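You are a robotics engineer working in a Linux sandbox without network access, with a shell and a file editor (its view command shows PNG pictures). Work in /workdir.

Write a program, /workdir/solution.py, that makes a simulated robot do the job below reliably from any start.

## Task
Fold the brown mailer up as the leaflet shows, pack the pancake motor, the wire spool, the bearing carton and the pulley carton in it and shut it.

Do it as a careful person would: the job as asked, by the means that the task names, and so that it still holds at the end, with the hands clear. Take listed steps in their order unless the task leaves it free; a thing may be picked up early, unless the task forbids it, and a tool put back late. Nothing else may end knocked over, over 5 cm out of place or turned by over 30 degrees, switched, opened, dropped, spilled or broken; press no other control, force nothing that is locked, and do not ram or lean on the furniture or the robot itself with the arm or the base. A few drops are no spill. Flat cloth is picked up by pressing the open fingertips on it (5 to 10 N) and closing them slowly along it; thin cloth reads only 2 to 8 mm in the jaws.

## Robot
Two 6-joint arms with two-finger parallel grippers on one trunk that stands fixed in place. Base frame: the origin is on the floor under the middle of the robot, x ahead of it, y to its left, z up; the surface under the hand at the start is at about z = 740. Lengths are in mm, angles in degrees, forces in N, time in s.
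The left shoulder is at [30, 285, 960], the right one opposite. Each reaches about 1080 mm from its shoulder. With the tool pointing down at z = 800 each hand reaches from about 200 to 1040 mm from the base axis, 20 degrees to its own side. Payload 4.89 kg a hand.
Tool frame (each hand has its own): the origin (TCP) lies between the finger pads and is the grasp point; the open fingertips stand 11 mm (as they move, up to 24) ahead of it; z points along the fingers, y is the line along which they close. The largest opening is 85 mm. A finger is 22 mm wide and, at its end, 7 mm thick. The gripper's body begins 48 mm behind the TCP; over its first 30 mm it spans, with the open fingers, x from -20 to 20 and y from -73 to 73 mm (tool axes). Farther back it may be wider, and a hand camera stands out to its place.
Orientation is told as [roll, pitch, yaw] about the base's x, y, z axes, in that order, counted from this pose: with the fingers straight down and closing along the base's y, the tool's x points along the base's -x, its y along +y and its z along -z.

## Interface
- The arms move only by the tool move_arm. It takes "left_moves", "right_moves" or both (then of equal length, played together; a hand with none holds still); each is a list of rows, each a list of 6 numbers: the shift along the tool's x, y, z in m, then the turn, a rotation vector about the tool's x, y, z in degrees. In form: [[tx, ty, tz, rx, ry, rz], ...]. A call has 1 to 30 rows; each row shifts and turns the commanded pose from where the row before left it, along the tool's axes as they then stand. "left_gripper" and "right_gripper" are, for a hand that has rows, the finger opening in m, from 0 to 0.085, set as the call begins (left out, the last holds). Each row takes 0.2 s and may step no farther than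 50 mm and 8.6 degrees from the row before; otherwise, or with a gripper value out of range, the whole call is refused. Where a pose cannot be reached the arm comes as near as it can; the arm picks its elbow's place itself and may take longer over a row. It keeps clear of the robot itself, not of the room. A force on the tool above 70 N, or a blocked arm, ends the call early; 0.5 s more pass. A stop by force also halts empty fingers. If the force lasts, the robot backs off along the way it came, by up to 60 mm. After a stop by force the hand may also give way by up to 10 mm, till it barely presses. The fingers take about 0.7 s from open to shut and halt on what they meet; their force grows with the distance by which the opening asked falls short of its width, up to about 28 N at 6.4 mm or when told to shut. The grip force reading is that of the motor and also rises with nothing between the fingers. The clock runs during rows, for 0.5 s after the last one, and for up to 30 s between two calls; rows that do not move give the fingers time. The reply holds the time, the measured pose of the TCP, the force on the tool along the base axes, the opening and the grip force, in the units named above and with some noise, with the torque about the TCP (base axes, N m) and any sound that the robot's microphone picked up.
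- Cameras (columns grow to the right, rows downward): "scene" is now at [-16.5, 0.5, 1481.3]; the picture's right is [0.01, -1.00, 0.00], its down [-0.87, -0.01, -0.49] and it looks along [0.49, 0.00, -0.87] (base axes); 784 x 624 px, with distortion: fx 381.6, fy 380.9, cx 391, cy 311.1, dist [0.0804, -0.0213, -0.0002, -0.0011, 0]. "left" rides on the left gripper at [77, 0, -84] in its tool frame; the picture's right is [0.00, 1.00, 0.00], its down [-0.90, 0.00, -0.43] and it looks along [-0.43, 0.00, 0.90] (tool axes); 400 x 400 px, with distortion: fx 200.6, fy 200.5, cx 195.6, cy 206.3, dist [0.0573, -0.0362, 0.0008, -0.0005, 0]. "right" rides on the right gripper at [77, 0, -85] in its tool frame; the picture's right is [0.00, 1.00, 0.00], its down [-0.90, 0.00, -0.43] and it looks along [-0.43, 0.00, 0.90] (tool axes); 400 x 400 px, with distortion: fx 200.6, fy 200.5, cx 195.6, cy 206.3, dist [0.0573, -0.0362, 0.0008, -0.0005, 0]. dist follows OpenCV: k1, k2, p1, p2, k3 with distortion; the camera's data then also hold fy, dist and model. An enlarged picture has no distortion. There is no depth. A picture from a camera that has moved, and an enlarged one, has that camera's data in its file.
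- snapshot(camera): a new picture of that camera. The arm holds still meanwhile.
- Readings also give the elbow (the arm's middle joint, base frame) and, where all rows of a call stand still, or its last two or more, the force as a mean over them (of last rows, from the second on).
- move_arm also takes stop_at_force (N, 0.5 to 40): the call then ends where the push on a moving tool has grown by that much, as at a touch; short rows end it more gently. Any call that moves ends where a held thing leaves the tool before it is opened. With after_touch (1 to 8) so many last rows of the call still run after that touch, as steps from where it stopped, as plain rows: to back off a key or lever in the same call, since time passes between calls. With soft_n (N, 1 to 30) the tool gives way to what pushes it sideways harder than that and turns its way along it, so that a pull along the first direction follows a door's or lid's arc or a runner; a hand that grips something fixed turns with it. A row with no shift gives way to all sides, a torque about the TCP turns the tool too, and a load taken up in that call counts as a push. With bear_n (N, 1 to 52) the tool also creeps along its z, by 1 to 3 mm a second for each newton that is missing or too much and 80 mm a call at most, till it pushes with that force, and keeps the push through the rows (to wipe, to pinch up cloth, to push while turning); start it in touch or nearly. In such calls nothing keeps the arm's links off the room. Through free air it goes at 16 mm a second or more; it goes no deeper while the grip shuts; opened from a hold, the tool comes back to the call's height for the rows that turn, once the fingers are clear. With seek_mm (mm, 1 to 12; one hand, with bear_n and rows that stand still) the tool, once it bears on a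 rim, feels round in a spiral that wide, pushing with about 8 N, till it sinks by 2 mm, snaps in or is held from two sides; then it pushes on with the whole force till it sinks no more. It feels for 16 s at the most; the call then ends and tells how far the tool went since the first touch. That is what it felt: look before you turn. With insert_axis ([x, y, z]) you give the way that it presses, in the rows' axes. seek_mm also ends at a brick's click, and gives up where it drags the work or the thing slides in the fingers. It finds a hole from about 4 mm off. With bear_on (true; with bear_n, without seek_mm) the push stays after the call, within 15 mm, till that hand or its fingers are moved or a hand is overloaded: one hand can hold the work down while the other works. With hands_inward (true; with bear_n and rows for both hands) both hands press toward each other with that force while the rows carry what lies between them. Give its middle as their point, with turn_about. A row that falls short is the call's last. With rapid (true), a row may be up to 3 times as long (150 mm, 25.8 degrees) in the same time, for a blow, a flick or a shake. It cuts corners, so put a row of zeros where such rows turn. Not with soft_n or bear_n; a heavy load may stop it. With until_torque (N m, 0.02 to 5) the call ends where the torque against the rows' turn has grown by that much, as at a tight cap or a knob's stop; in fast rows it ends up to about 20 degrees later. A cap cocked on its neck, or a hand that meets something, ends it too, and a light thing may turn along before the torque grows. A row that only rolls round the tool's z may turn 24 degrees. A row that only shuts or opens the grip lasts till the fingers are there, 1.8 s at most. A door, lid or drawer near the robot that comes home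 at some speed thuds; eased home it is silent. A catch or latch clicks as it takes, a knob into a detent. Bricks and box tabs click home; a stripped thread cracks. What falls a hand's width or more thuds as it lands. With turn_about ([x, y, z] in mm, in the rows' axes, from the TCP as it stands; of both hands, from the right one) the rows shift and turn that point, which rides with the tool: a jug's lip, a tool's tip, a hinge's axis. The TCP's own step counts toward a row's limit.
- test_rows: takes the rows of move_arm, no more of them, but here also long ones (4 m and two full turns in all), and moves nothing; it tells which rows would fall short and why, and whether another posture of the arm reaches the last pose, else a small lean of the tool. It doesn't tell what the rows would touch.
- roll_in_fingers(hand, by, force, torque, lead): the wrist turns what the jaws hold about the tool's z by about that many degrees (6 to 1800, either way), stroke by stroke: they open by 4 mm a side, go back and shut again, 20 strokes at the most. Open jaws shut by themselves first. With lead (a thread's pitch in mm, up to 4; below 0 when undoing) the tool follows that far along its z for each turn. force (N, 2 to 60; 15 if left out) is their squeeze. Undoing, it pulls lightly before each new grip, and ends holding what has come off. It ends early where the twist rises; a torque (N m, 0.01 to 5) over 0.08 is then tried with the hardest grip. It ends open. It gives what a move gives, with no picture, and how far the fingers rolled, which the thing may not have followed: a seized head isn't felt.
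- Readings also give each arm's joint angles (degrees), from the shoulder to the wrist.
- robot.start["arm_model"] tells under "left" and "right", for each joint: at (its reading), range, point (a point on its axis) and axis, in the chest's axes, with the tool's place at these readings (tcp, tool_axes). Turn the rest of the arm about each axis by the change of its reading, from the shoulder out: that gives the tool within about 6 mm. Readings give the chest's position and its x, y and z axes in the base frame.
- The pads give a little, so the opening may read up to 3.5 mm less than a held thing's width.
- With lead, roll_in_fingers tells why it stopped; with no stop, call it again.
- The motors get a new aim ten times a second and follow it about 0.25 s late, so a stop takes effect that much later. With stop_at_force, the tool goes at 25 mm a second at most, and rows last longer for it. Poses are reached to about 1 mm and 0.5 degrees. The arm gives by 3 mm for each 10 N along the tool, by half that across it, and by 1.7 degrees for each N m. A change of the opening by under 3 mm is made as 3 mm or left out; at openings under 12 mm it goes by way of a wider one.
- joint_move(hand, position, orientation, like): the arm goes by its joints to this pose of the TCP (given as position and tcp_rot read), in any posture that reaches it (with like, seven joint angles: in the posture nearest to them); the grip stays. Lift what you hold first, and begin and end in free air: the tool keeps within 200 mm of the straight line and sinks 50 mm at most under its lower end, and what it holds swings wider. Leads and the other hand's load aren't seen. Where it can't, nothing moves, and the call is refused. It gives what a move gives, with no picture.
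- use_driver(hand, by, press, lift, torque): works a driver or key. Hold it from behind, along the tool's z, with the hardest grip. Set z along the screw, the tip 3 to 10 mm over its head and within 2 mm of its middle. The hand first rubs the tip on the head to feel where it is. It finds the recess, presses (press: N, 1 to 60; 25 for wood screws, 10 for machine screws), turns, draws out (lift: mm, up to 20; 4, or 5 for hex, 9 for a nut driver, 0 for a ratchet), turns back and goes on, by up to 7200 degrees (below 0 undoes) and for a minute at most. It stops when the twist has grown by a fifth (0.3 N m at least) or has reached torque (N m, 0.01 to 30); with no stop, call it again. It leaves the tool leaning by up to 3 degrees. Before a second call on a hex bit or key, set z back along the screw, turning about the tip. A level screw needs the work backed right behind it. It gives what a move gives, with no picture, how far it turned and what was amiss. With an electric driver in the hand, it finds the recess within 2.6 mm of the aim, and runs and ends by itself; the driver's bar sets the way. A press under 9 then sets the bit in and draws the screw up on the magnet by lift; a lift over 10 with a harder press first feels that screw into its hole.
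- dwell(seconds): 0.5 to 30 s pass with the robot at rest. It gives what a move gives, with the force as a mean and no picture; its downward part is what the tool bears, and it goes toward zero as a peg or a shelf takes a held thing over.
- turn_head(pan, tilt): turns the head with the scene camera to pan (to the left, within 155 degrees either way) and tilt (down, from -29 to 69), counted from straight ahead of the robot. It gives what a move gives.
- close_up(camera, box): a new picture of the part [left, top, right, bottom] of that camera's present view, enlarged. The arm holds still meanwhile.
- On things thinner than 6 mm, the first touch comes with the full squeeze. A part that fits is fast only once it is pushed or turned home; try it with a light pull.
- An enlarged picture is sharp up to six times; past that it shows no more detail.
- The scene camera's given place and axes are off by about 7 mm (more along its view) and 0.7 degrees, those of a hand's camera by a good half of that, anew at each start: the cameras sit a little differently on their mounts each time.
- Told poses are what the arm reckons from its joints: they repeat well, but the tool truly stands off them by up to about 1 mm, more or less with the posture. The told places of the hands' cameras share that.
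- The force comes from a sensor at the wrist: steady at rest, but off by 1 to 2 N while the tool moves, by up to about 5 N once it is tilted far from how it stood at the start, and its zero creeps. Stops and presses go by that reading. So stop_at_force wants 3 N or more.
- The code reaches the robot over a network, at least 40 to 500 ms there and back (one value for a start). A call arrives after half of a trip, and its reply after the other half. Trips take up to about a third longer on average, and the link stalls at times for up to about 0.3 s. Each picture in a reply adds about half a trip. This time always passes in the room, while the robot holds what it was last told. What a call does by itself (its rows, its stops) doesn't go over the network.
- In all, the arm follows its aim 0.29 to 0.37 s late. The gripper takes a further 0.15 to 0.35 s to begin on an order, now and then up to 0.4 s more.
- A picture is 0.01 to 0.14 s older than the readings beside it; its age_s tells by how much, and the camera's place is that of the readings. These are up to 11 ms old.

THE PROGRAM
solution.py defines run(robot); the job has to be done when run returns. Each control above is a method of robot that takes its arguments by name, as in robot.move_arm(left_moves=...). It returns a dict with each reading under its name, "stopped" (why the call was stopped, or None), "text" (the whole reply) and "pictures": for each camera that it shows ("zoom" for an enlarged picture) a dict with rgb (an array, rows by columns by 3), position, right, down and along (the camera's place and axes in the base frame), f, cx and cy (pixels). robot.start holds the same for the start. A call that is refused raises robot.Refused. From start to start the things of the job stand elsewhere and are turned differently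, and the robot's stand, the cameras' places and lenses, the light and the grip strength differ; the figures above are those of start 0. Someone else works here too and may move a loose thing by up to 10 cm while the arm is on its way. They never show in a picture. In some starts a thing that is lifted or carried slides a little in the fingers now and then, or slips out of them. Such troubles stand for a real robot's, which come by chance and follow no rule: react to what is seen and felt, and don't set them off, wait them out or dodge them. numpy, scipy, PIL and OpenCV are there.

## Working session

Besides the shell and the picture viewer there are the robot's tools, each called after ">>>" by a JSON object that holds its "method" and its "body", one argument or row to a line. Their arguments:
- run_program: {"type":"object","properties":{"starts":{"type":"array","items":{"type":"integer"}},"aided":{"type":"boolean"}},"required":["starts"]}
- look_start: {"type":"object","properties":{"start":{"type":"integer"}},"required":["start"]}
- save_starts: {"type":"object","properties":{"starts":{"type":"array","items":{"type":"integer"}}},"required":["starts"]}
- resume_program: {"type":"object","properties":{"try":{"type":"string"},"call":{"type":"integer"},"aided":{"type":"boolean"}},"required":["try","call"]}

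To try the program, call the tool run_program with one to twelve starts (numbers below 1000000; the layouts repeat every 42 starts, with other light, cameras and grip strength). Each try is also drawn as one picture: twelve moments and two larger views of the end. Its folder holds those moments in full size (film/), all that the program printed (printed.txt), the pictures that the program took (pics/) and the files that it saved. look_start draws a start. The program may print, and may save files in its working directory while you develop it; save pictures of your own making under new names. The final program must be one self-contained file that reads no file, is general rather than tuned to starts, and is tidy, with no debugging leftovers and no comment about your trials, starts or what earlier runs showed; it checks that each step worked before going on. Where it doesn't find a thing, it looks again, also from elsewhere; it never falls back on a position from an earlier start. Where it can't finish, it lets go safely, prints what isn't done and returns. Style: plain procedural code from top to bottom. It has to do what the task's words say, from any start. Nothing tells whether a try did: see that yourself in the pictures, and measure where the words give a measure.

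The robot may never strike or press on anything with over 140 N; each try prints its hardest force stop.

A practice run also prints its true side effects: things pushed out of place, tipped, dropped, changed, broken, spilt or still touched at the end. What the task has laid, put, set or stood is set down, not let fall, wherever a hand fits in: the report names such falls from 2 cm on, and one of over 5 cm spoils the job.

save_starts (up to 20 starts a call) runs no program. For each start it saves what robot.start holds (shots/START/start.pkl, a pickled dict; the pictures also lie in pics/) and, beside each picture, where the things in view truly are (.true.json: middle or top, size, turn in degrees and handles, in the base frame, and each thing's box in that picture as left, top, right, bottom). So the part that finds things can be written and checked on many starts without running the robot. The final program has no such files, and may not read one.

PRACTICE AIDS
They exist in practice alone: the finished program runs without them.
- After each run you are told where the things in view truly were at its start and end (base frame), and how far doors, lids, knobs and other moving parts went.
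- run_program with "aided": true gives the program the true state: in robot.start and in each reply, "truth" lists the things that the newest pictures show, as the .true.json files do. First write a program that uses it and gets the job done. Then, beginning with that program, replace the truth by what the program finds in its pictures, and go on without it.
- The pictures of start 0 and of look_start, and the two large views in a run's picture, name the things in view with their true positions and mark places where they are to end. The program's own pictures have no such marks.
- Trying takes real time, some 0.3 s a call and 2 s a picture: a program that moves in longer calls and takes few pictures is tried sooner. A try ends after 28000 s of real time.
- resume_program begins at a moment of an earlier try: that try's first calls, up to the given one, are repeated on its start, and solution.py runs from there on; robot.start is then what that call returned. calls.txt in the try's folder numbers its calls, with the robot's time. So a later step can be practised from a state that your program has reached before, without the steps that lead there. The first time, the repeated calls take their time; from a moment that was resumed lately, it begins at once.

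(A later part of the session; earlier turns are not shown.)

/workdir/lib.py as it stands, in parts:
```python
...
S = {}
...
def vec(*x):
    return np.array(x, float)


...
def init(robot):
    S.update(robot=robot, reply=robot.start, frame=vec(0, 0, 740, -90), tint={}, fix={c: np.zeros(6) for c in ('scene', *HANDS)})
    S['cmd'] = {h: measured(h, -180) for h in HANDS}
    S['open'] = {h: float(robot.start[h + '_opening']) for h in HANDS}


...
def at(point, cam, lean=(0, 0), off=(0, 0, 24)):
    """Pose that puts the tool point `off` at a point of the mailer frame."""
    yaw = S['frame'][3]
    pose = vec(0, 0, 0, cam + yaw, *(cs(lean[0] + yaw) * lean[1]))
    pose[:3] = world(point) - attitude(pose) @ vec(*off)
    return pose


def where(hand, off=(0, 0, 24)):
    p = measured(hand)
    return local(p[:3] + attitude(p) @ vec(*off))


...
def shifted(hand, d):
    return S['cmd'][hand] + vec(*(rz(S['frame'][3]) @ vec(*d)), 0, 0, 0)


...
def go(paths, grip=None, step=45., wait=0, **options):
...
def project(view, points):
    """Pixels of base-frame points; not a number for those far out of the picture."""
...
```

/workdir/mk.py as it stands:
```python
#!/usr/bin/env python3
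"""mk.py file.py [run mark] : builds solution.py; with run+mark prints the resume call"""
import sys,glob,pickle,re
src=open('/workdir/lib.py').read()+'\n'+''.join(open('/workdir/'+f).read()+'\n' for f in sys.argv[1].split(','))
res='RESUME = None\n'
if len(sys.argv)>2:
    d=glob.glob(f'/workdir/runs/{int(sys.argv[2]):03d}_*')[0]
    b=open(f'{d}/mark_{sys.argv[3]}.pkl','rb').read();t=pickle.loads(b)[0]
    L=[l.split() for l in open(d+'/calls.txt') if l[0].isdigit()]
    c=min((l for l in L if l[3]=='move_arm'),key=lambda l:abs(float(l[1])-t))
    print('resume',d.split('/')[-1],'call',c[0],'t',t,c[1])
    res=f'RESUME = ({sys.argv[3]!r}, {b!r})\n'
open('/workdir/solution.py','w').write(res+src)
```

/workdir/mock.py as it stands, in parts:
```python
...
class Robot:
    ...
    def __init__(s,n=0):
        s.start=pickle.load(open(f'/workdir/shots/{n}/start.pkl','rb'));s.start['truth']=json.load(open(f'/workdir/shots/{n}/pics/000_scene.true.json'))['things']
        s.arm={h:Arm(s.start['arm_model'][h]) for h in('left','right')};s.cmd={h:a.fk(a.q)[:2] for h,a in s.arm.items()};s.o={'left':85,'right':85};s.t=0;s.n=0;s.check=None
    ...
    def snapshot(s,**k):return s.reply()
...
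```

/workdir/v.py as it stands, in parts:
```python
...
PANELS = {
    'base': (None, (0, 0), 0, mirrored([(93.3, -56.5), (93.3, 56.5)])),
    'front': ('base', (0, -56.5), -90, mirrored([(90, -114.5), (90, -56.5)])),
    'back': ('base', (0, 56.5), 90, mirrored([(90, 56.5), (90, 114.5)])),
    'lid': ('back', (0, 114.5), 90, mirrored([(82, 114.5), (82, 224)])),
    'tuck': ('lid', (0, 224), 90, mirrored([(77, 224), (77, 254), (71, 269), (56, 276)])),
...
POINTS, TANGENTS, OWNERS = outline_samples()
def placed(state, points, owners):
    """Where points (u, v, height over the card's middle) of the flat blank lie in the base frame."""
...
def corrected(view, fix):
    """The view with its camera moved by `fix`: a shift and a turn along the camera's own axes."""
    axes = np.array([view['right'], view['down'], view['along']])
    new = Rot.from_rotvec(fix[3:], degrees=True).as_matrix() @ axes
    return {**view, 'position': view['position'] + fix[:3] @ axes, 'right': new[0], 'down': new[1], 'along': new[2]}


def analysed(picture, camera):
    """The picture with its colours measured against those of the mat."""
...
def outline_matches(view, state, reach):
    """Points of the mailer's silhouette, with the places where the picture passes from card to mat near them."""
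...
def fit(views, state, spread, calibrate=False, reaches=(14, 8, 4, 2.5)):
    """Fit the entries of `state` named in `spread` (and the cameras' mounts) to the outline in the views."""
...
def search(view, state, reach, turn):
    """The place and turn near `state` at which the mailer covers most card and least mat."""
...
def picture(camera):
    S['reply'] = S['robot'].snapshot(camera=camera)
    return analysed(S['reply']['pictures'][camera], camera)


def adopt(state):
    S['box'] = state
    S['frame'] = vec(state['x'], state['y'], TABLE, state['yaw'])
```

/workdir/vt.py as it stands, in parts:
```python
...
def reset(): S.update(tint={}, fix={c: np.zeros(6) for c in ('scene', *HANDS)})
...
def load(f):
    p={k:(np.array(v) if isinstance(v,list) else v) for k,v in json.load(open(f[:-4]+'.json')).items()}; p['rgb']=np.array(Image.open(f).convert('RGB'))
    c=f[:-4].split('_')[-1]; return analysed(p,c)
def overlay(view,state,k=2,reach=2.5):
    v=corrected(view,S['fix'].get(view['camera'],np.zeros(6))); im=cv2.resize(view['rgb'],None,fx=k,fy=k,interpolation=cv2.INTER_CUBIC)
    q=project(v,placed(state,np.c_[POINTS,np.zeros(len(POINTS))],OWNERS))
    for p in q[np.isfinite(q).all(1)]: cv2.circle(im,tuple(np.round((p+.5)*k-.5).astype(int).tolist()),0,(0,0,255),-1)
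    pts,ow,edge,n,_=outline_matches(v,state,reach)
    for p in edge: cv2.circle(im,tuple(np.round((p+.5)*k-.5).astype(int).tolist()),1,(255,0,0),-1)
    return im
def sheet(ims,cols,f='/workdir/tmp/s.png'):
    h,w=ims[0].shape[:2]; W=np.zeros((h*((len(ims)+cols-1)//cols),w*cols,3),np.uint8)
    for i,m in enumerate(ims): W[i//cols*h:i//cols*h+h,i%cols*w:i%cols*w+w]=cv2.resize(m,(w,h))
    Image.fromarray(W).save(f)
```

```bash
cd /workdir && cat > c1.py <<'E'
MOCK=False
def park(*hands):
    go({h:shifted(h,(0,0,max(0,150-where(h)[2]))) for h in hands})
    go({h:at(*{L:((-230,0,230),-180),R:((260,0,230),0)}[h]) for h in hands})
def run(robot):
    init(robot)
    m=[t for t in robot.start['truth'] if t['name']=='brown mailer'][0]; T=vec(*m['centre'][:2],m['yaw'])
    v=analysed(robot.start['pictures']['scene'],'scene')
    adopt(fit([v],search(v,dict(x=340,y=160,yaw=-90),160,50),dict(x=20,y=20,yaw=10),reaches=(6,3))[0])
    views=[]
    for hand,cams in ((L,(-90,0,-180)),(R,(-90,-180,0))):
        for cam in cams:
            go({hand:at((0,50,190 if cam==-90 else 130),cam)},wait=1)
            if not MOCK: views.append(picture(hand))
        if hand==L: park(L)
    if not MOCK:
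        s,S['fix'],q,d=fit(views,S['box'],dict(x=20,y=20,yaw=5),True,(24,12,6,3,2.5))
        print('err',vec(s['x'],s['y'],s['yaw'])-T,round(q,2),S['fix'][L],S['fix'][R],{k:round(x,2) for k,x in d.items()})
    go({R:vec(380,-180,930,-180,0,0)})
    r=robot.snapshot(camera=R); out=[r.get('truth')]
    for t in r['truth']:
        if t['name'] in ('wire spool','pancake motor','pulley carton','bearing carton'):
            S['frame']=vec(*t['centre'][:2],749,t['yaw']); go({R:at((0,0,70),-90)}); robot.snapshot(camera=R)
    pickle.dump((out,S['fix'],T),open('data.pkl','wb'))
E
./mk.py v.py,c1.py; for n in 0 8 12 14 17; do python3 mock.py $n; done
```

```text
total time 29 calls 9
total time 28 calls 9
   MOCK call 5 t 14 {'left self': -4}
   MOCK call 6 t 17 {'left self': -4}
   MOCK call 7 t 20 {'left self': -4}
   MOCK call 8 t 26 {'left self': -4}
   MOCK call 9 t 29 {'left self': -4}
total time 29 calls 9
total time 29 calls 9
total time 28 calls 9
```

```bash
cd /workdir && python3 - <<'E'
s=open('c1.py').read()
s=s.replace("go({h:at(*{L:((-230,0,230),-180),R:((260,0,230),0)}[h]) for h in hands})","go({h:{L:vec(440,450,970,-270,0,0),R:vec(430,-120,970,-90,0,0)}[h] for h in hands})")
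open('c1.py','w').write(s)
E
./mk.py v.py,c1.py; for n in 5 8 12 14 17; do python3 mock.py $n; done
```

```text
total time 29 calls 9
total time 28 calls 9
total time 29 calls 9
total time 30 calls 9
total time 29 calls 9
```

>>> {"method": "run_program", "body": {
  "starts": [0,4,8,12,15,17],
  "aided": true
}}

```text
start 0: the program crashed; ended at 12 s after 6 calls; force stops 0; side effects: none; picture: runs/030_start0/film.png
truly, at the start (base frame, mm): brown mailer middle [360.0, 152.0, 741.0], turned -83.0 degrees; pancake motor middle [409.0, -132.0, 764.0], turned -97.0 degrees; brown mailer inside top [364.0, 153.0, 743.0], turned -83.0 degrees; wire spool middle [400.0, -207.0, 758.0], turned -97.0 degrees; bearing carton middle [326.0, -122.0, 758.0], turned -97.0 degrees; pulley carton middle [317.0, -197.0, 759.0], turned -97.0 degrees; mailer leaflet middle [758.0, 172.0, 873.0], turned -88.0 degrees; brown mailer tuck flap middle [607.0, 184.0, 741.0], turned to -0.0 degrees (shut 90.0, open 0.0); brown mailer lid middle [528.0, 174.0, 741.0], turned to -0.0 degrees (shut 90.0, open 0.0); brown mailer right lid wing middle [542.0, 71.0, 741.0], turned to 0.0 degrees (shut 90.0, open 0.0); brown mailer left lid wing middle [516.0, 276.0, 741.0], turned to 0.0 degrees (shut 90.0, open 0.0); brown mailer back wall middle [445.0, 163.0, 741.0], turned to -0.0 degrees (shut 90.0, open 0.0); brown mailer right back ear middle [458.0, 49.0, 741.0], turned to 0.0 degrees (shut 90.0, open 0.0); brown mailer left back ear middle [429.0, 277.0, 741.0], turned to 0.0 degrees (shut 90.0, open 0.0); brown mailer right outer wall middle [375.0, 31.0, 741.0], turned to -0.0 degrees (shut 90.0, open 0.0); brown mailer left outer wall middle [344.0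, 274.0, 741.0], turned to -0.0 degrees (shut 90.0, open 0.0)
truly, at the end (base frame, mm): brown mailer middle [360.0, 152.0, 741.0], turned -83.0 degrees; pancake motor middle [409.0, -132.0, 764.0], turned -97.0 degrees; brown mailer inside top [364.0, 153.0, 743.0], turned -83.0 degrees; wire spool middle [400.0, -207.0, 758.0], turned -97.0 degrees; bearing carton middle [326.0, -122.0, 758.0], turned -97.0 degrees; pulley carton middle [317.0, -197.0, 759.0], turned -97.0 degrees; brown mailer back wall middle [445.0, 163.0, 741.0], turned to -0.0 degrees (shut 90.0, open 0.0); brown mailer left back ear middle [429.0, 277.0, 741.0], turned to 0.0 degrees (shut 90.0, open 0.0); brown mailer left outer wall middle [344.0, 274.0, 741.0], turned to -0.0 degrees (shut 90.0, open 0.0); brown mailer lid middle [528.0, 174.0, 741.0], turned to -0.0 degrees (shut 90.0, open 0.0); brown mailer front wall middle [275.0, 142.0, 741.0], turned to 0.0 degrees (shut 90.0, open 0.0); brown mailer right back ear middle [458.0, 49.0, 741.0], turned to 0.0 degrees (shut 90.0, open 0.0); brown mailer right outer wall middle [375.0, 31.0, 741.0], turned to -0.0 degrees (shut 90.0, open 0.0); brown mailer left wall top middle [340.0, 306.0, 741.0], turned to 0.0 degrees (shut 90.0, open 0.0); brown mailer left lid wing middle [516.0, 276.0, 741.0], turned to 0.0 degrees (shut 90.0, open 0.0); brown mailer left front ear middle [262.0, 256.0, 741.0], turned to -0.0 degrees (shut 90.0, open 0.0)
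truly, parts that move: brown mailer tuck flap turns from 90 (shut) to 0 (open) degrees: -0 at the start, -0 to -0 on the way, -0 at the end; brown mailer lid turns from 90 (shut) to 0 (open) degrees: -0 at the start, -0 to -0 on the way, -0 at the end; brown mailer right lid wing turns from 90 (shut) to 0 (open) degrees: 0 at the start, 0 to 0 on the way, 0 at the end; brown mailer left lid wing turns from 90 (shut) to 0 (open) degrees: 0 at the start, 0 to 0 on the way, 0 at the end; brown mailer back wall turns from 90 (shut) to 0 (open) degrees: -0 at the start, -0 to -0 on the way, -0 at the end; brown mailer right back ear turns from 90 (shut) to 0 (open) degrees: 0 at the start, 0 to 0 on the way, 0 at the end; brown mailer left back ear turns from 90 (shut) to 0 (open) degrees: 0 at the start, 0 to 0 on the way, 0 at the end; brown mailer right outer wall turns from 90 (shut) to 0 (open) degrees: -0 at the start, -0 to -0 on the way, -0 at the end
Traceback (most recent call last):
  File "solution.py", line 363, in run
    if hand==L: park(L)
                ~~~~^^^
  File "solution.py", line 351, in park
    go({h:shifted(h,(0,0,max(0,150-where(h)[2]))) for h in hands})
                                   ~~~~~^^^
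  File "solution.py", line 69, in where
    p = measured(hand)
  File "solution.py", line 37, in measured
    R = Rot.from_euler('xyz', r[hand + '_tcp_rot'], degrees=True).as_matrix() @ np.diag([-1., 1., -1.])
                              ~^^^^^^^^^^^^^^^^^^^
KeyError: 'left_tcp_rot'

start 4: the program crashed; ended at 12 s after 6 calls; force stops 0; side effects: none; picture: runs/030_start4/film.png
truly, at the start (base frame, mm): brown mailer middle [359.0, 172.0, 741.0], turned -78.0 degrees; pancake motor middle [443.0, -157.0, 764.0], turned -97.0 degrees; brown mailer inside top [363.0, 173.0, 743.0], turned -78.0 degrees; wire spool middle [434.0, -233.0, 758.0], turned -97.0 degrees; bearing carton middle [360.0, -147.0, 758.0], turned -97.0 degrees; pulley carton middle [350.0, -222.0, 759.0], turned -97.0 degrees; brown mailer lid middle [524.0, 208.0, 741.0], turned to -0.0 degrees (shut 90.0, open 0.0); brown mailer back wall middle [443.0, 190.0, 741.0], turned to -0.0 degrees (shut 90.0, open 0.0); brown mailer tuck flap middle [603.0, 225.0, 741.0], turned to -0.0 degrees (shut 90.0, open 0.0); brown mailer left lid wing middle [503.0, 309.0, 741.0], turned to 0.0 degrees (shut 90.0, open 0.0); brown mailer right lid wing middle [547.0, 107.0, 741.0], turned to 0.0 degrees (shut 90.0, open 0.0); mailer leaflet middle [754.0, 148.0, 873.0], turned -80.0 degrees; brown mailer left back ear middle [416.0, 302.0, 741.0], turned to 0.0 degrees (shut 90.0, open 0.0); brown mailer right back ear middle [466.0, 78.0, 741.0], turned to 0.0 degrees (shut 90.0, open 0.0); brown mailer left outer wall middle [333.0, 291.0, 741.0], turned to -0.0 degrees (shut 90.0, open 0.0); brown mailer right outer wall middle [385.0, 52.0, 741.0], turned to -0.0 degrees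 (shut 90.0, open 0.0)
truly, at the end (base frame, mm): brown mailer middle [359.0, 172.0, 741.0], turned -78.0 degrees; pancake motor middle [443.0, -157.0, 764.0], turned -97.0 degrees; brown mailer inside top [363.0, 173.0, 743.0], turned -78.0 degrees; wire spool middle [434.0, -233.0, 758.0], turned -97.0 degrees; bearing carton middle [360.0, -147.0, 758.0], turned -97.0 degrees; pulley carton middle [350.0, -222.0, 759.0], turned -97.0 degrees; brown mailer back wall middle [443.0, 190.0, 741.0], turned to -0.0 degrees (shut 90.0, open 0.0); brown mailer lid middle [524.0, 208.0, 741.0], turned to -0.0 degrees (shut 90.0, open 0.0); brown mailer right back ear middle [466.0, 78.0, 741.0], turned to 0.0 degrees (shut 90.0, open 0.0); brown mailer left back ear middle [416.0, 302.0, 741.0], turned to 0.0 degrees (shut 90.0, open 0.0); brown mailer right outer wall middle [385.0, 52.0, 741.0], turned to -0.0 degrees (shut 90.0, open 0.0); brown mailer left outer wall middle [333.0, 291.0, 741.0], turned to -0.0 degrees (shut 90.0, open 0.0); brown mailer right lid wing middle [547.0, 107.0, 741.0], turned to 0.0 degrees (shut 90.0, open 0.0); brown mailer left lid wing middle [503.0, 309.0, 741.0], turned to 0.0 degrees (shut 90.0, open 0.0); brown mailer front wall middle [276.0, 153.0, 741.0], turned to 0.0 degrees (shut 90.0, open 0.0); brown mailer right wall top middle [392.0, 21.0, 741.0], turned to 0.0 degrees (shut 90.0, open 0.0)
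truly, parts that move: brown mailer lid turns from 90 (shut) to 0 (open) degrees: -0 at the start, -0 to -0 on the way, -0 at the end; brown mailer back wall turns from 90 (shut) to 0 (open) degrees: -0 at the start, -0 to -0 on the way, -0 at the end; brown mailer tuck flap turns from 90 (shut) to 0 (open) degrees: -0 at the start, -0 to -0 on the way, -0 at the end; brown mailer left lid wing turns from 90 (shut) to 0 (open) degrees: 0 at the start, 0 to 0 on the way, 0 at the end; brown mailer right lid wing turns from 90 (shut) to 0 (open) degrees: 0 at the start, 0 to 0 on the way, 0 at the end; brown mailer left back ear turns from 90 (shut) to 0 (open) degrees: 0 at the start, 0 to 0 on the way, 0 at the end; brown mailer right back ear turns from 90 (shut) to 0 (open) degrees: 0 at the start, 0 to 0 on the way, 0 at the end; brown mailer left outer wall turns from 90 (shut) to 0 (open) degrees: -0 at the start, -0 to -0 on the way, -0 at the end
Traceback (most recent call last):
  File "solution.py", line 363, in run
    if hand==L: park(L)
                ~~~~^^^
  File "solution.py", line 351, in park
    go({h:shifted(h,(0,0,max(0,150-where(h)[2]))) for h in hands})
                                   ~~~~~^^^
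  File "solution.py", line 69, in where
    p = measured(hand)
  File "solution.py", line 37, in measured
    R = Rot.from_euler('xyz', r[hand + '_tcp_rot'], degrees=True).as_matrix() @ np.diag([-1., 1., -1.])
                              ~^^^^^^^^^^^^^^^^^^^
KeyError: 'left_tcp_rot'

start 8: the program crashed; ended at 12 s after 6 calls; force stops 0; side effects: none; picture: runs/030_start8/film.png
truly, at the start (base frame, mm): brown mailer middle [366.0, 163.0, 741.0], turned -123.0 degrees; pancake motor middle [374.0, -148.0, 764.0], turned -64.0 degrees; brown mailer inside top [369.0, 161.0, 743.0], turned -123.0 degrees; wire spool middle [407.0, -216.0, 758.0], turned -64.0 degrees; bearing carton middle [298.0, -184.0, 758.0], turned -64.0 degrees; pulley carton middle [331.0, -253.0, 759.0], turned -64.0 degrees; brown mailer left lid wing middle [565.0, 156.0, 741.0], turned to 0.0 degrees (shut 90.0, open 0.0); brown mailer lid middle [508.0, 70.0, 741.0], turned to -0.0 degrees (shut 90.0, open 0.0); brown mailer left back ear middle [499.0, 213.0, 741.0], turned to 0.0 degrees (shut 90.0, open 0.0); brown mailer back wall middle [438.0, 116.0, 741.0], turned to -0.0 degrees (shut 90.0, open 0.0); brown mailer tuck flap middle [575.0, 26.0, 741.0], turned to -0.0 degrees (shut 90.0, open 0.0); mailer leaflet middle [788.0, 155.0, 873.0], turned -91.0 degrees; brown mailer left outer wall middle [433.0, 265.0, 741.0], turned to -0.0 degrees (shut 90.0, open 0.0); brown mailer right lid wing middle [452.0, -17.0, 741.0], turned to 0.0 degrees (shut 90.0, open 0.0); brown mailer left wall top middle [451.0, 292.0, 741.0], turned to 0.0 degrees (shut 90.0, open 0.0); brown mailer left inner wall middle [468.0, 319.0, 741.0], turned to 0.0 degrees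 (shut 90.0, open 0.0)
truly, at the end (base frame, mm): brown mailer middle [366.0, 163.0, 741.0], turned -123.0 degrees; pancake motor middle [374.0, -148.0, 764.0], turned -64.0 degrees; brown mailer inside top [369.0, 161.0, 743.0], turned -123.0 degrees; wire spool middle [407.0, -216.0, 758.0], turned -64.0 degrees; bearing carton middle [298.0, -184.0, 758.0], turned -64.0 degrees; pulley carton middle [331.0, -253.0, 759.0], turned -64.0 degrees; brown mailer back wall middle [438.0, 116.0, 741.0], turned to -0.0 degrees (shut 90.0, open 0.0); brown mailer left back ear middle [499.0, 213.0, 741.0], turned to 0.0 degrees (shut 90.0, open 0.0); brown mailer lid middle [508.0, 70.0, 741.0], turned to -0.0 degrees (shut 90.0, open 0.0); brown mailer right back ear middle [373.0, 21.0, 741.0], turned to 0.0 degrees (shut 90.0, open 0.0); brown mailer left outer wall middle [433.0, 265.0, 741.0], turned to -0.0 degrees (shut 90.0, open 0.0); brown mailer front wall middle [295.0, 209.0, 741.0], turned to 0.0 degrees (shut 90.0, open 0.0); brown mailer right outer wall middle [299.0, 60.0, 741.0], turned to -0.0 degrees (shut 90.0, open 0.0); brown mailer left wall top middle [451.0, 292.0, 741.0], turned to 0.0 degrees (shut 90.0, open 0.0); brown mailer left lid wing middle [565.0, 156.0, 741.0], turned to 0.0 degrees (shut 90.0, open 0.0); brown mailer right lid wing middle [452.0, -17.0, 741.0], turned to 0.0 degrees (shut 90.0, open 0.0)
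truly, parts that move: brown mailer left lid wing turns from 90 (shut) to 0 (open) degrees: 0 at the start, 0 to 0 on the way, 0 at the end; brown mailer lid turns from 90 (shut) to 0 (open) degrees: -0 at the start, -0 to -0 on the way, -0 at the end; brown mailer left back ear turns from 90 (shut) to 0 (open) degrees: 0 at the start, 0 to 0 on the way, 0 at the end; brown mailer back wall turns from 90 (shut) to 0 (open) degrees: -0 at the start, -0 to -0 on the way, -0 at the end; brown mailer tuck flap turns from 90 (shut) to 0 (open) degrees: -0 at the start, -0 to -0 on the way, -0 at the end; brown mailer left outer wall turns from 90 (shut) to 0 (open) degrees: -0 at the start, -0 to -0 on the way, -0 at the end; brown mailer right lid wing turns from 90 (shut) to 0 (open) degrees: 0 at the start, 0 to 0 on the way, 0 at the end; brown mailer left wall top turns from 90 (shut) to 0 (open) degrees: 0 at the start, 0 to 0 on the way, 0 at the end
Traceback (most recent call last):
  File "solution.py", line 363, in run
    if hand==L: park(L)
                ~~~~^^^
  File "solution.py", line 351, in park
    go({h:shifted(h,(0,0,max(0,150-where(h)[2]))) for h in hands})
                                   ~~~~~^^^
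  File "solution.py", line 69, in where
    p = measured(hand)
  File "solution.py", line 37, in measured
    R = Rot.from_euler('xyz', r[hand + '_tcp_rot'], degrees=True).as_matrix() @ np.diag([-1., 1., -1.])
                              ~^^^^^^^^^^^^^^^^^^^
KeyError: 'left_tcp_rot'

start 12: the program crashed; ended at 14 s after 6 calls; force stops 0; side effects: none; picture: runs/030_start12/film.png
truly, at the start (base frame, mm): brown mailer middle [330.0, 216.0, 741.0], turned -65.0 degrees; pancake motor middle [379.0, -123.0, 764.0], turned -68.0 degrees; brown mailer inside top [334.0, 218.0, 743.0], turned -65.0 degrees; wire spool middle [408.0, -194.0, 758.0], turned -68.0 degrees; bearing carton middle [302.0, -156.0, 758.0], turned -68.0 degrees; pulley carton middle [331.0, -226.0, 759.0], turned -68.0 degrees; brown mailer right lid wing middle [528.0, 195.0, 741.0], turned to 0.0 degrees (shut 90.0, open 0.0); brown mailer right back ear middle [455.0, 148.0, 741.0], turned to 0.0 degrees (shut 90.0, open 0.0); mailer leaflet middle [754.0, 180.0, 873.0], turned -89.0 degrees; brown mailer lid middle [484.0, 288.0, 741.0], turned to -0.0 degrees (shut 90.0, open 0.0); brown mailer back wall middle [408.0, 252.0, 741.0], turned to -0.0 degrees (shut 90.0, open 0.0); brown mailer tuck flap middle [556.0, 322.0, 741.0], turned to -0.0 degrees (shut 90.0, open 0.0); brown mailer right outer wall middle [382.0, 105.0, 741.0], turned to -0.0 degrees (shut 90.0, open 0.0); brown mailer right wall top middle [396.0, 76.0, 741.0], turned to 0.0 degrees (shut 90.0, open 0.0); brown mailer right inner wall middle [410.0, 47.0, 741.0], turned to 0.0 degrees (shut 90.0, open 0.0); brown mailer left lid wing middle [441.0, 382.0, 741.0], turned to 0.0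 degrees (shut 90.0, open 0.0)
truly, at the end (base frame, mm): brown mailer middle [330.0, 216.0, 741.0], turned -65.0 degrees; pancake motor middle [379.0, -123.0, 764.0], turned -68.0 degrees; brown mailer inside top [334.0, 218.0, 743.0], turned -65.0 degrees; wire spool middle [408.0, -194.0, 758.0], turned -68.0 degrees; bearing carton middle [302.0, -156.0, 758.0], turned -68.0 degrees; pulley carton middle [331.0, -226.0, 759.0], turned -68.0 degrees; brown mailer back wall middle [408.0, 252.0, 741.0], turned to -0.0 degrees (shut 90.0, open 0.0); brown mailer right back ear middle [455.0, 148.0, 741.0], turned to 0.0 degrees (shut 90.0, open 0.0); brown mailer left back ear middle [358.0, 355.0, 741.0], turned to 0.0 degrees (shut 90.0, open 0.0); brown mailer front wall middle [253.0, 180.0, 741.0], turned to 0.0 degrees (shut 90.0, open 0.0); brown mailer lid middle [484.0, 288.0, 741.0], turned to -0.0 degrees (shut 90.0, open 0.0); brown mailer right outer wall middle [382.0, 105.0, 741.0], turned to -0.0 degrees (shut 90.0, open 0.0); brown mailer left outer wall middle [278.0, 327.0, 741.0], turned to -0.0 degrees (shut 90.0, open 0.0); brown mailer right wall top middle [396.0, 76.0, 741.0], turned to 0.0 degrees (shut 90.0, open 0.0); brown mailer left wall top middle [265.0, 356.0, 741.0], turned to 0.0 degrees (shut 90.0, open 0.0); brown mailer right lid wing middle [528.0, 195.0, 741.0], turned to 0.0 degrees (shut 90.0, open 0.0)
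truly, parts that move: brown mailer right lid wing turns from 90 (shut) to 0 (open) degrees: 0 at the start, 0 to 0 on the way, 0 at the end; brown mailer right back ear turns from 90 (shut) to 0 (open) degrees: 0 at the start, 0 to 0 on the way, 0 at the end; brown mailer lid turns from 90 (shut) to 0 (open) degrees: -0 at the start, -0 to -0 on the way, -0 at the end; brown mailer back wall turns from 90 (shut) to 0 (open) degrees: -0 at the start, -0 to -0 on the way, -0 at the end; brown mailer tuck flap turns from 90 (shut) to 0 (open) degrees: -0 at the start, -0 to -0 on the way, -0 at the end; brown mailer right outer wall turns from 90 (shut) to 0 (open) degrees: -0 at the start, -0 to -0 on the way, -0 at the end; brown mailer right wall top turns from 90 (shut) to 0 (open) degrees: 0 at the start, 0 to 0 on the way, 0 at the end; brown mailer right inner wall turns from 90 (shut) to 0 (open) degrees: 0 at the start, 0 to 0 on the way, 0 at the end
Traceback (most recent call last):
  File "solution.py", line 363, in run
    if hand==L: park(L)
                ~~~~^^^
  File "solution.py", line 351, in park
    go({h:shifted(h,(0,0,max(0,150-where(h)[2]))) for h in hands})
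                                   ~~~~~^^^
  File "solution.py", line 69, in where
    p = measured(hand)
  File "solution.py", line 37, in measured
    R = Rot.from_euler('xyz', r[hand + '_tcp_rot'], degrees=True).as_matrix() @ np.diag([-1., 1., -1.])
                              ~^^^^^^^^^^^^^^^^^^^
KeyError: 'left_tcp_rot'

start 15: the program crashed; ended at 12 s after 6 calls; force stops 0; side effects: none; picture: runs/030_start15/film.png
truly, at the start (base frame, mm): brown mailer middle [334.0, 154.0, 741.0], turned -77.0 degrees; pancake motor middle [420.0, -128.0, 764.0], turned -82.0 degrees; brown mailer inside top [338.0, 155.0, 743.0], turned -77.0 degrees; wire spool middle [430.0, -203.0, 758.0], turned -82.0 degrees; bearing carton middle [337.0, -139.0, 758.0], turned -82.0 degrees; pulley carton middle [347.0, -215.0, 759.0], turned -82.0 degrees; mailer leaflet middle [755.0, 158.0, 873.0], turned -88.0 degrees; brown mailer tuck flap middle [578.0, 208.0, 741.0], turned to -0.0 degrees (shut 90.0, open 0.0); brown mailer lid middle [499.0, 191.0, 741.0], turned to -0.0 degrees (shut 90.0, open 0.0); spares board middle [384.0, -171.0, 744.0], turned -82.0 degrees; brown mailer left lid wing middle [478.0, 292.0, 741.0], turned to 0.0 degrees (shut 90.0, open 0.0); brown mailer right lid wing middle [523.0, 90.0, 741.0], turned to 0.0 degrees (shut 90.0, open 0.0); brown mailer back wall middle [417.0, 172.0, 741.0], turned to -0.0 degrees (shut 90.0, open 0.0); brown mailer left back ear middle [391.0, 284.0, 741.0], turned to 0.0 degrees (shut 90.0, open 0.0); brown mailer right back ear middle [441.0, 60.0, 741.0], turned to 0.0 degrees (shut 90.0, open 0.0); brown mailer right inner wall middle [375.0, -28.0, 741.0], turned to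 0.0 degrees (shut 90.0, open 0.0)
truly, at the end (base frame, mm): brown mailer middle [334.0, 154.0, 741.0], turned -77.0 degrees; pancake motor middle [420.0, -128.0, 764.0], turned -82.0 degrees; brown mailer inside top [338.0, 155.0, 743.0], turned -77.0 degrees; wire spool middle [430.0, -203.0, 758.0], turned -82.0 degrees; bearing carton middle [337.0, -139.0, 758.0], turned -82.0 degrees; pulley carton middle [347.0, -215.0, 759.0], turned -82.0 degrees; brown mailer back wall middle [417.0, 172.0, 741.0], turned to -0.0 degrees (shut 90.0, open 0.0); brown mailer lid middle [499.0, 191.0, 741.0], turned to -0.0 degrees (shut 90.0, open 0.0); brown mailer left back ear middle [391.0, 284.0, 741.0], turned to 0.0 degrees (shut 90.0, open 0.0); brown mailer right back ear middle [441.0, 60.0, 741.0], turned to 0.0 degrees (shut 90.0, open 0.0); brown mailer left outer wall middle [307.0, 273.0, 741.0], turned to -0.0 degrees (shut 90.0, open 0.0); brown mailer right outer wall middle [361.0, 34.0, 741.0], turned to -0.0 degrees (shut 90.0, open 0.0); brown mailer front wall middle [251.0, 135.0, 741.0], turned to 0.0 degrees (shut 90.0, open 0.0); brown mailer left lid wing middle [478.0, 292.0, 741.0], turned to 0.0 degrees (shut 90.0, open 0.0); brown mailer right lid wing middle [523.0, 90.0, 741.0], turned to 0.0 degrees (shut 90.0, open 0.0); brown mailer left wall top middle [300.0, 305.0, 741.0], turned to 0.0 degrees (shut 90.0, open 0.0)
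truly, parts that move: brown mailer tuck flap turns from 90 (shut) to 0 (open) degrees: -0 at the start, -0 to -0 on the way, -0 at the end; brown mailer lid turns from 90 (shut) to 0 (open) degrees: -0 at the start, -0 to -0 on the way, -0 at the end; brown mailer left lid wing turns from 90 (shut) to 0 (open) degrees: 0 at the start, 0 to 0 on the way, 0 at the end; brown mailer right lid wing turns from 90 (shut) to 0 (open) degrees: 0 at the start, 0 to 0 on the way, 0 at the end; brown mailer back wall turns from 90 (shut) to 0 (open) degrees: -0 at the start, -0 to -0 on the way, -0 at the end; brown mailer left back ear turns from 90 (shut) to 0 (open) degrees: 0 at the start, 0 to 0 on the way, 0 at the end; brown mailer right back ear turns from 90 (shut) to 0 (open) degrees: 0 at the start, 0 to 0 on the way, 0 at the end; brown mailer right inner wall turns from 90 (shut) to 0 (open) degrees: 0 at the start, 0 to 0 on the way, 0 at the end
Traceback (most recent call last):
  File "solution.py", line 363, in run
    if hand==L: park(L)
                ~~~~^^^
  File "solution.py", line 351, in park
    go({h:shifted(h,(0,0,max(0,150-where(h)[2]))) for h in hands})
                                   ~~~~~^^^
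  File "solution.py", line 69, in where
    p = measured(hand)
  File "solution.py", line 37, in measured
    R = Rot.from_euler('xyz', r[hand + '_tcp_rot'], degrees=True).as_matrix() @ np.diag([-1., 1., -1.])
                              ~^^^^^^^^^^^^^^^^^^^
KeyError: 'left_tcp_rot'

start 17: the program crashed; ended at 13 s after 6 calls; force stops 0; side effects: none; picture: runs/030_start17/film.png
truly, at the start (base frame, mm): brown mailer middle [382.0, 129.0, 741.0], turned -121.0 degrees; pancake motor middle [401.0, -146.0, 764.0], turned -56.0 degrees; brown mailer inside top [385.0, 127.0, 743.0], turned -121.0 degrees; wire spool middle [443.0, -209.0, 758.0], turned -56.0 degrees; bearing carton middle [331.0, -193.0, 758.0], turned -56.0 degrees; pulley carton middle [374.0, -256.0, 759.0], turned -56.0 degrees; mailer leaflet middle [768.0, 152.0, 873.0], turned -95.0 degrees; brown mailer left lid wing middle [581.0, 128.0, 741.0], turned to 0.0 degrees (shut 90.0, open 0.0); brown mailer left back ear middle [514.0, 183.0, 741.0], turned to 0.0 degrees (shut 90.0, open 0.0); brown mailer lid middle [527.0, 41.0, 741.0], turned to -0.0 degrees (shut 90.0, open 0.0); brown mailer tuck flap middle [595.0, -1.0, 741.0], turned to -0.0 degrees (shut 90.0, open 0.0); brown mailer left inner wall middle [480.0, 288.0, 741.0], turned to 0.0 degrees (shut 90.0, open 0.0); brown mailer left wall top middle [463.0, 261.0, 741.0], turned to 0.0 degrees (shut 90.0, open 0.0); brown mailer left outer wall middle [446.0, 234.0, 741.0], turned to -0.0 degrees (shut 90.0, open 0.0); brown mailer back wall middle [455.0, 85.0, 741.0], turned to -0.0 degrees (shut 90.0, open 0.0); spares board middle [387.0, -201.0, 744.0], turned -56.0 degrees
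truly, at the end (base frame, mm): brown mailer middle [382.0, 129.0, 741.0], turned -121.0 degrees; pancake motor middle [401.0, -146.0, 764.0], turned -56.0 degrees; brown mailer inside top [385.0, 127.0, 743.0], turned -121.0 degrees; wire spool middle [443.0, -209.0, 758.0], turned -56.0 degrees; bearing carton middle [331.0, -193.0, 758.0], turned -56.0 degrees; pulley carton middle [374.0, -256.0, 759.0], turned -56.0 degrees; brown mailer back wall middle [455.0, 85.0, 741.0], turned to -0.0 degrees (shut 90.0, open 0.0); brown mailer left back ear middle [514.0, 183.0, 741.0], turned to 0.0 degrees (shut 90.0, open 0.0); brown mailer left outer wall middle [446.0, 234.0, 741.0], turned to -0.0 degrees (shut 90.0, open 0.0); brown mailer lid middle [527.0, 41.0, 741.0], turned to -0.0 degrees (shut 90.0, open 0.0); brown mailer right back ear middle [394.0, -13.0, 741.0], turned to 0.0 degrees (shut 90.0, open 0.0); brown mailer front wall middle [309.0, 174.0, 741.0], turned to 0.0 degrees (shut 90.0, open 0.0); brown mailer right outer wall middle [318.0, 25.0, 741.0], turned to -0.0 degrees (shut 90.0, open 0.0); brown mailer left wall top middle [463.0, 261.0, 741.0], turned to 0.0 degrees (shut 90.0, open 0.0); brown mailer left lid wing middle [581.0, 128.0, 741.0], turned to 0.0 degrees (shut 90.0, open 0.0); brown mailer left front ear middle [370.0, 271.0, 741.0], turned to -0.0 degrees (shut 90.0, open 0.0)
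truly, parts that move: brown mailer left lid wing turns from 90 (shut) to 0 (open) degrees: 0 at the start, 0 to 0 on the way, 0 at the end; brown mailer left back ear turns from 90 (shut) to 0 (open) degrees: 0 at the start, 0 to 0 on the way, 0 at the end; brown mailer lid turns from 90 (shut) to 0 (open) degrees: -0 at the start, -0 to -0 on the way, -0 at the end; brown mailer tuck flap turns from 90 (shut) to 0 (open) degrees: -0 at the start, -0 to -0 on the way, -0 at the end; brown mailer left inner wall turns from 90 (shut) to 0 (open) degrees: 0 at the start, 0 to 0 on the way, 0 at the end; brown mailer left wall top turns from 90 (shut) to 0 (open) degrees: 0 at the start, 0 to 0 on the way, 0 at the end; brown mailer left outer wall turns from 90 (shut) to 0 (open) degrees: -0 at the start, -0 to -0 on the way, -0 at the end; brown mailer back wall turns from 90 (shut) to 0 (open) degrees: -0 at the start, -0 to -0 on the way, -0 at the end
Traceback (most recent call last):
  File "solution.py", line 363, in run
    if hand==L: park(L)
                ~~~~^^^
  File "solution.py", line 351, in park
    go({h:shifted(h,(0,0,max(0,150-where(h)[2]))) for h in hands})
                                   ~~~~~^^^
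  File "solution.py", line 69, in where
    p = measured(hand)
  File "solution.py", line 37, in measured
    R = Rot.from_euler('xyz', r[hand + '_tcp_rot'], degrees=True).as_matrix() @ np.diag([-1., 1., -1.])
                              ~^^^^^^^^^^^^^^^^^^^
KeyError: 'left_tcp_rot'
```

```bash
cd /workdir && python3 - <<'E'
s=open('v.py').read()
s=s.replace("""    S['reply'] = S['robot'].snapshot(camera=camera)
    return analysed(S['reply']['pictures'][camera], camera)""","""    return analysed(S['robot'].snapshot(camera=camera)['pictures'][camera], camera)""")
open('v.py','w').write(s)
exec(open('/workdir/vt.py').read())
ims=[]
for n in (0,4,8,12,15,17):
    reset()
    m=[t for t in json.load(open(f'shots/{n}/pics/000_scene.true.json'))['things'] if t['name']=='brown mailer'][0]; T=vec(*m['centre'][:2],m['yaw'])
    v=load(f'runs/030_start{n}/pics/000_scene.png')
    s=fit([v],search(v,dict(x=340,y=160,yaw=-90),160,50),dict(x=20,y=20,yaw=10),reaches=(6,3))[0]
    views=[load(f) for f in sorted(glob.glob(f'runs/030_start{n}/pics/*left.png'))[1:]]
    t0=time.time()
    s,S['fix'],q,d=fit(views,s,dict(x=20,y=20,yaw=5),True,(24,12,6,3,2.5))
    print(n,'err',np.round(vec(s['x'],s['y'],s['yaw'])-T,2).tolist(),round(q,2),S['dbg'][2],'rms',np.round(np.median(np.abs(S['dbg'][1]))*1.48,2),np.round(S['fix'][L],2).tolist(),np.round(list(d.values()),2).tolist(),round(time.time()-t0,1))
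    if n==4: ims=[overlay(v,s) for v in views[:2]]
sheet(ims,2)
E
```

```text
0 err [-1.64, 0.54, -0.07] 0.45 258 rms 0.2 [1.5, -1.26, 3.68, 0.34, -0.08, -0.01] [0.2, 0.39, 0.49] 0.3
4 err [1.56, -1.83, 0.43] 0.52 291 rms 0.23 [0.52, 2.63, -0.07, 0.11, -0.61, -0.28] [0.16, 0.55, 0.49] 0.3
8 err [-1.2, 1.02, -0.47] 0.53 308 rms 0.21 [1.89, 5.94, -0.34, 0.0, 0.23, 0.16] [0.22, 0.38, 0.49] 0.3
12 err [0.7, 0.19, -0.07] 0.45 254 rms 0.18 [3.28, 2.19, -9.15, 0.29, -0.11, 0.03] [0.19, 0.35, 0.49] 0.3
15 err [0.91, -0.87, -0.72] 0.55 323 rms 0.2 [3.2, 3.34, -1.3, 0.1, -0.13, 0.01] [0.16, 0.46, 0.49] 0.4
17 err [-0.83, -1.01, -0.53] 0.51 297 rms 0.21 [-2.06, -0.86, -3.69, 0.01, -0.39, -0.23] [0.2, 0.37, 0.49] 0.4
```

View /workdir/tmp/s.png

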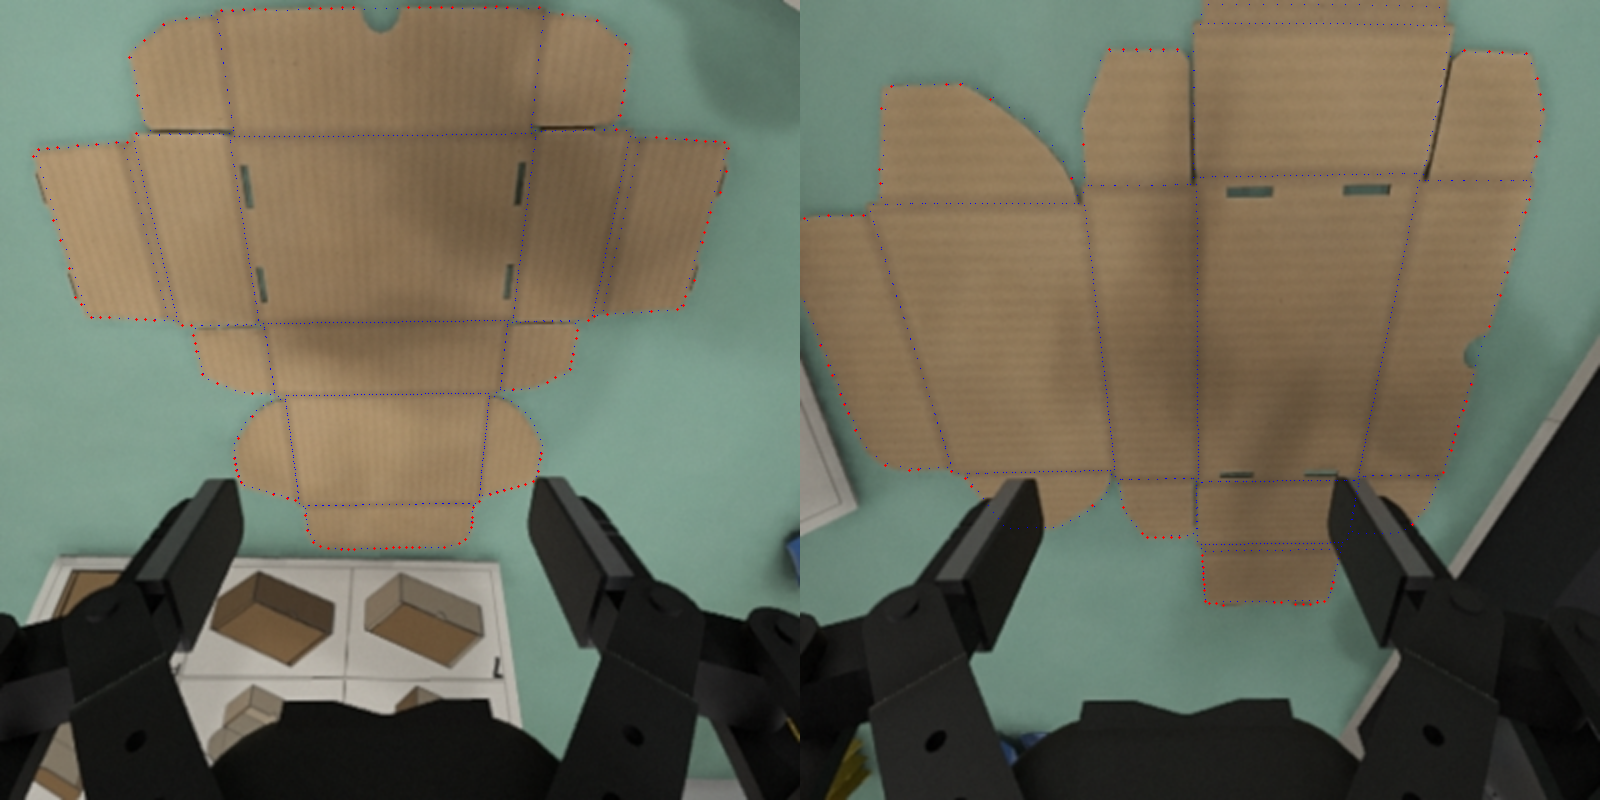

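```bash
cd /workdir && python3 - <<'E'
exec(open('/workdir/vt.py').read())
acc={}
mos=[]
for n in (0,4,8,12,15,17):
    reset()
    v=load(f'runs/030_start{n}/pics/000_scene.png')
    s=fit([v],search(v,dict(x=340,y=160,yaw=-90),160,50),dict(x=20,y=20,yaw=10),reaches=(6,3))[0]
    views=[load(f) for f in sorted(glob.glob(f'runs/030_start{n}/pics/*left.png'))[1:]]
    s,S['fix'],q,d=fit(views,s,dict(x=20,y=20,yaw=5),True,(24,12,6,3,2.5))
    for v in views:
        v=corrected(v,S['fix'][L])
        pts,ow,edge,nr,sh=outline_matches(v,s,5)
        p0=project(v,placed(s,pts,ow))
        for p,o,e,nn,a in zip(pts,ow,edge,nr,p0):
            i=np.where((POINTS==p[:2]).all(1)&(OWNERS==o))[0][0]
            N=vec(TANGENTS[i][1],-TANGENTS[i][0]); N*=np.sign(N@(POINTS[i]-POINTS[OWNERS==o].mean(0)))
            k=(project(v,placed(s,(p+vec(*N,0))[None],np.array([o])))[0]-a)@nn
            acc.setdefault((o,tuple(np.round(TANGENTS[i],2))),[]).append(((e-a)@nn/k,*POINTS[i]))
names=list(PANELS)
for (o,t),x in sorted(acc.items()):
    x=np.array(x)
    if len(x)>8:
        d=x[:,1:]@t; h=d>np.median(d)
        print(names[o],np.round(x[:,1:].mean(0)),len(x),'off %.1f (%.1f, %.1f)'%(np.median(x[:,0]),np.median(x[~h,0]),np.median(x[h,0]) if h.any() else 0))
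print(len(pts),sh)
E
```

```text
front [  -0. -114.] 356 off 0.0 (-0.0, 0.0)
lid [ 20. 224.] 16 off -0.0 (0.0, -0.0)
lid [-82. 221.] 13 off 0.6 (0.6, 0.0)
lid [ 82. 220.] 13 off 0.3 (0.3, 0.0)
tuck [ -3. 276.] 166 off -0.6 (-0.6, -0.7)
tuck [-64. 272.] 19 off -0.0 (-0.0, 0.0)
tuck [ 64. 272.] 19 off 0.2 (0.3, 0.1)
tuck [-74. 261.] 22 off 0.8 (0.8, 0.0)
tuck [ 74. 260.] 17 off 0.8 (0.9, 0.3)
tuck [-77. 240.] 72 off 0.3 (0.2, 0.3)
tuck [ 77. 238.] 59 off 0.2 (0.2, 0.3)
left front ear [-142.  -78.] 49 off 0.1 (0.1, 0.0)
left front ear [-129. -105.] 27 off -0.5 (-0.8, -0.3)
left front ear [-104. -112.] 42 off -0.5 (-0.6, -0.5)
left back ear [-142.   80.] 72 off 0.0 (0.0, 0.0)
left back ear [-130.  104.] 51 off -1.0 (-1.1, -0.7)
left back ear [-104.  112.] 39 off -0.8 (-0.9, -0.7)
left wing [-104.  125.] 22 off -1.5 (-1.5, 0.0)
left wing [-115.  135.] 19 off -2.2 (-2.1, -2.4)
left wing [-125.  151.] 24 off -1.5 (-1.8, -1.3)
left wing [-131.  178.] 48 off -0.1 (-0.2, -0.1)
left wing [-104.  209.] 95 off 0.2 (0.3, 0.1)
left outer [-146.  -58.] 13 off 0.2 (0.2, 0.0)
left outer [-144.   58.] 18 off -0.0 (-0.0, 0.0)
left top [-155.  -54.] 9 off -0.0 (-0.0, 0.0)
left top [-155.   54.] 11 off -0.2 (-0.2, 0.0)
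left inner [-185.  -53.] 86 off -0.1 (-0.2, -0.1)
left inner [-214.    0.] 146 off 0.4 (0.3, 0.4)
left inner [-182.   53.] 80 off -0.4 (-0.4, -0.5)
right front ear [ 104. -112.] 42 off -0.4 (-0.2, -0.5)
right front ear [ 128. -105.] 34 off -0.5 (-0.6, -0.1)
right front ear [142. -78.] 53 off 0.1 (0.1, 0.1)
right back ear [104. 112.] 40 off -0.8 (-0.8, -1.0)
right back ear [130. 104.] 33 off -1.0 (-1.0, -0.9)
right back ear [142.  81.] 84 off 0.1 (0.1, 0.0)
right wing [103. 209.] 87 off 0.2 (0.4, 0.1)
right wing [131. 178.] 49 off -0.3 (-0.3, -0.3)
right wing [125. 150.] 28 off -1.5 (-1.7, -1.1)
right wing [115. 135.] 21 off -2.1 (-2.1, 0.0)
right wing [103. 124.] 19 off -1.5 (-1.3, -1.5)
right outer [145.  58.] 22 off 0.0 (0.1, -0.0)
right outer [151.  25.] 11 off 0.7 (0.7, 0.0)
right outer [147. -58.] 11 off 0.5 (0.5, 0.0)
right top [155. -54.] 9 off -0.1 (-0.1, 0.0)
right inner [186.  52.] 65 off -0.4 (-0.4, -0.4)
right inner [214.   1.] 140 off 0.9 (0.8, 1.1)
right inner [186. -52.] 80 off -0.1 (-0.1, -0.0)
139 178
```

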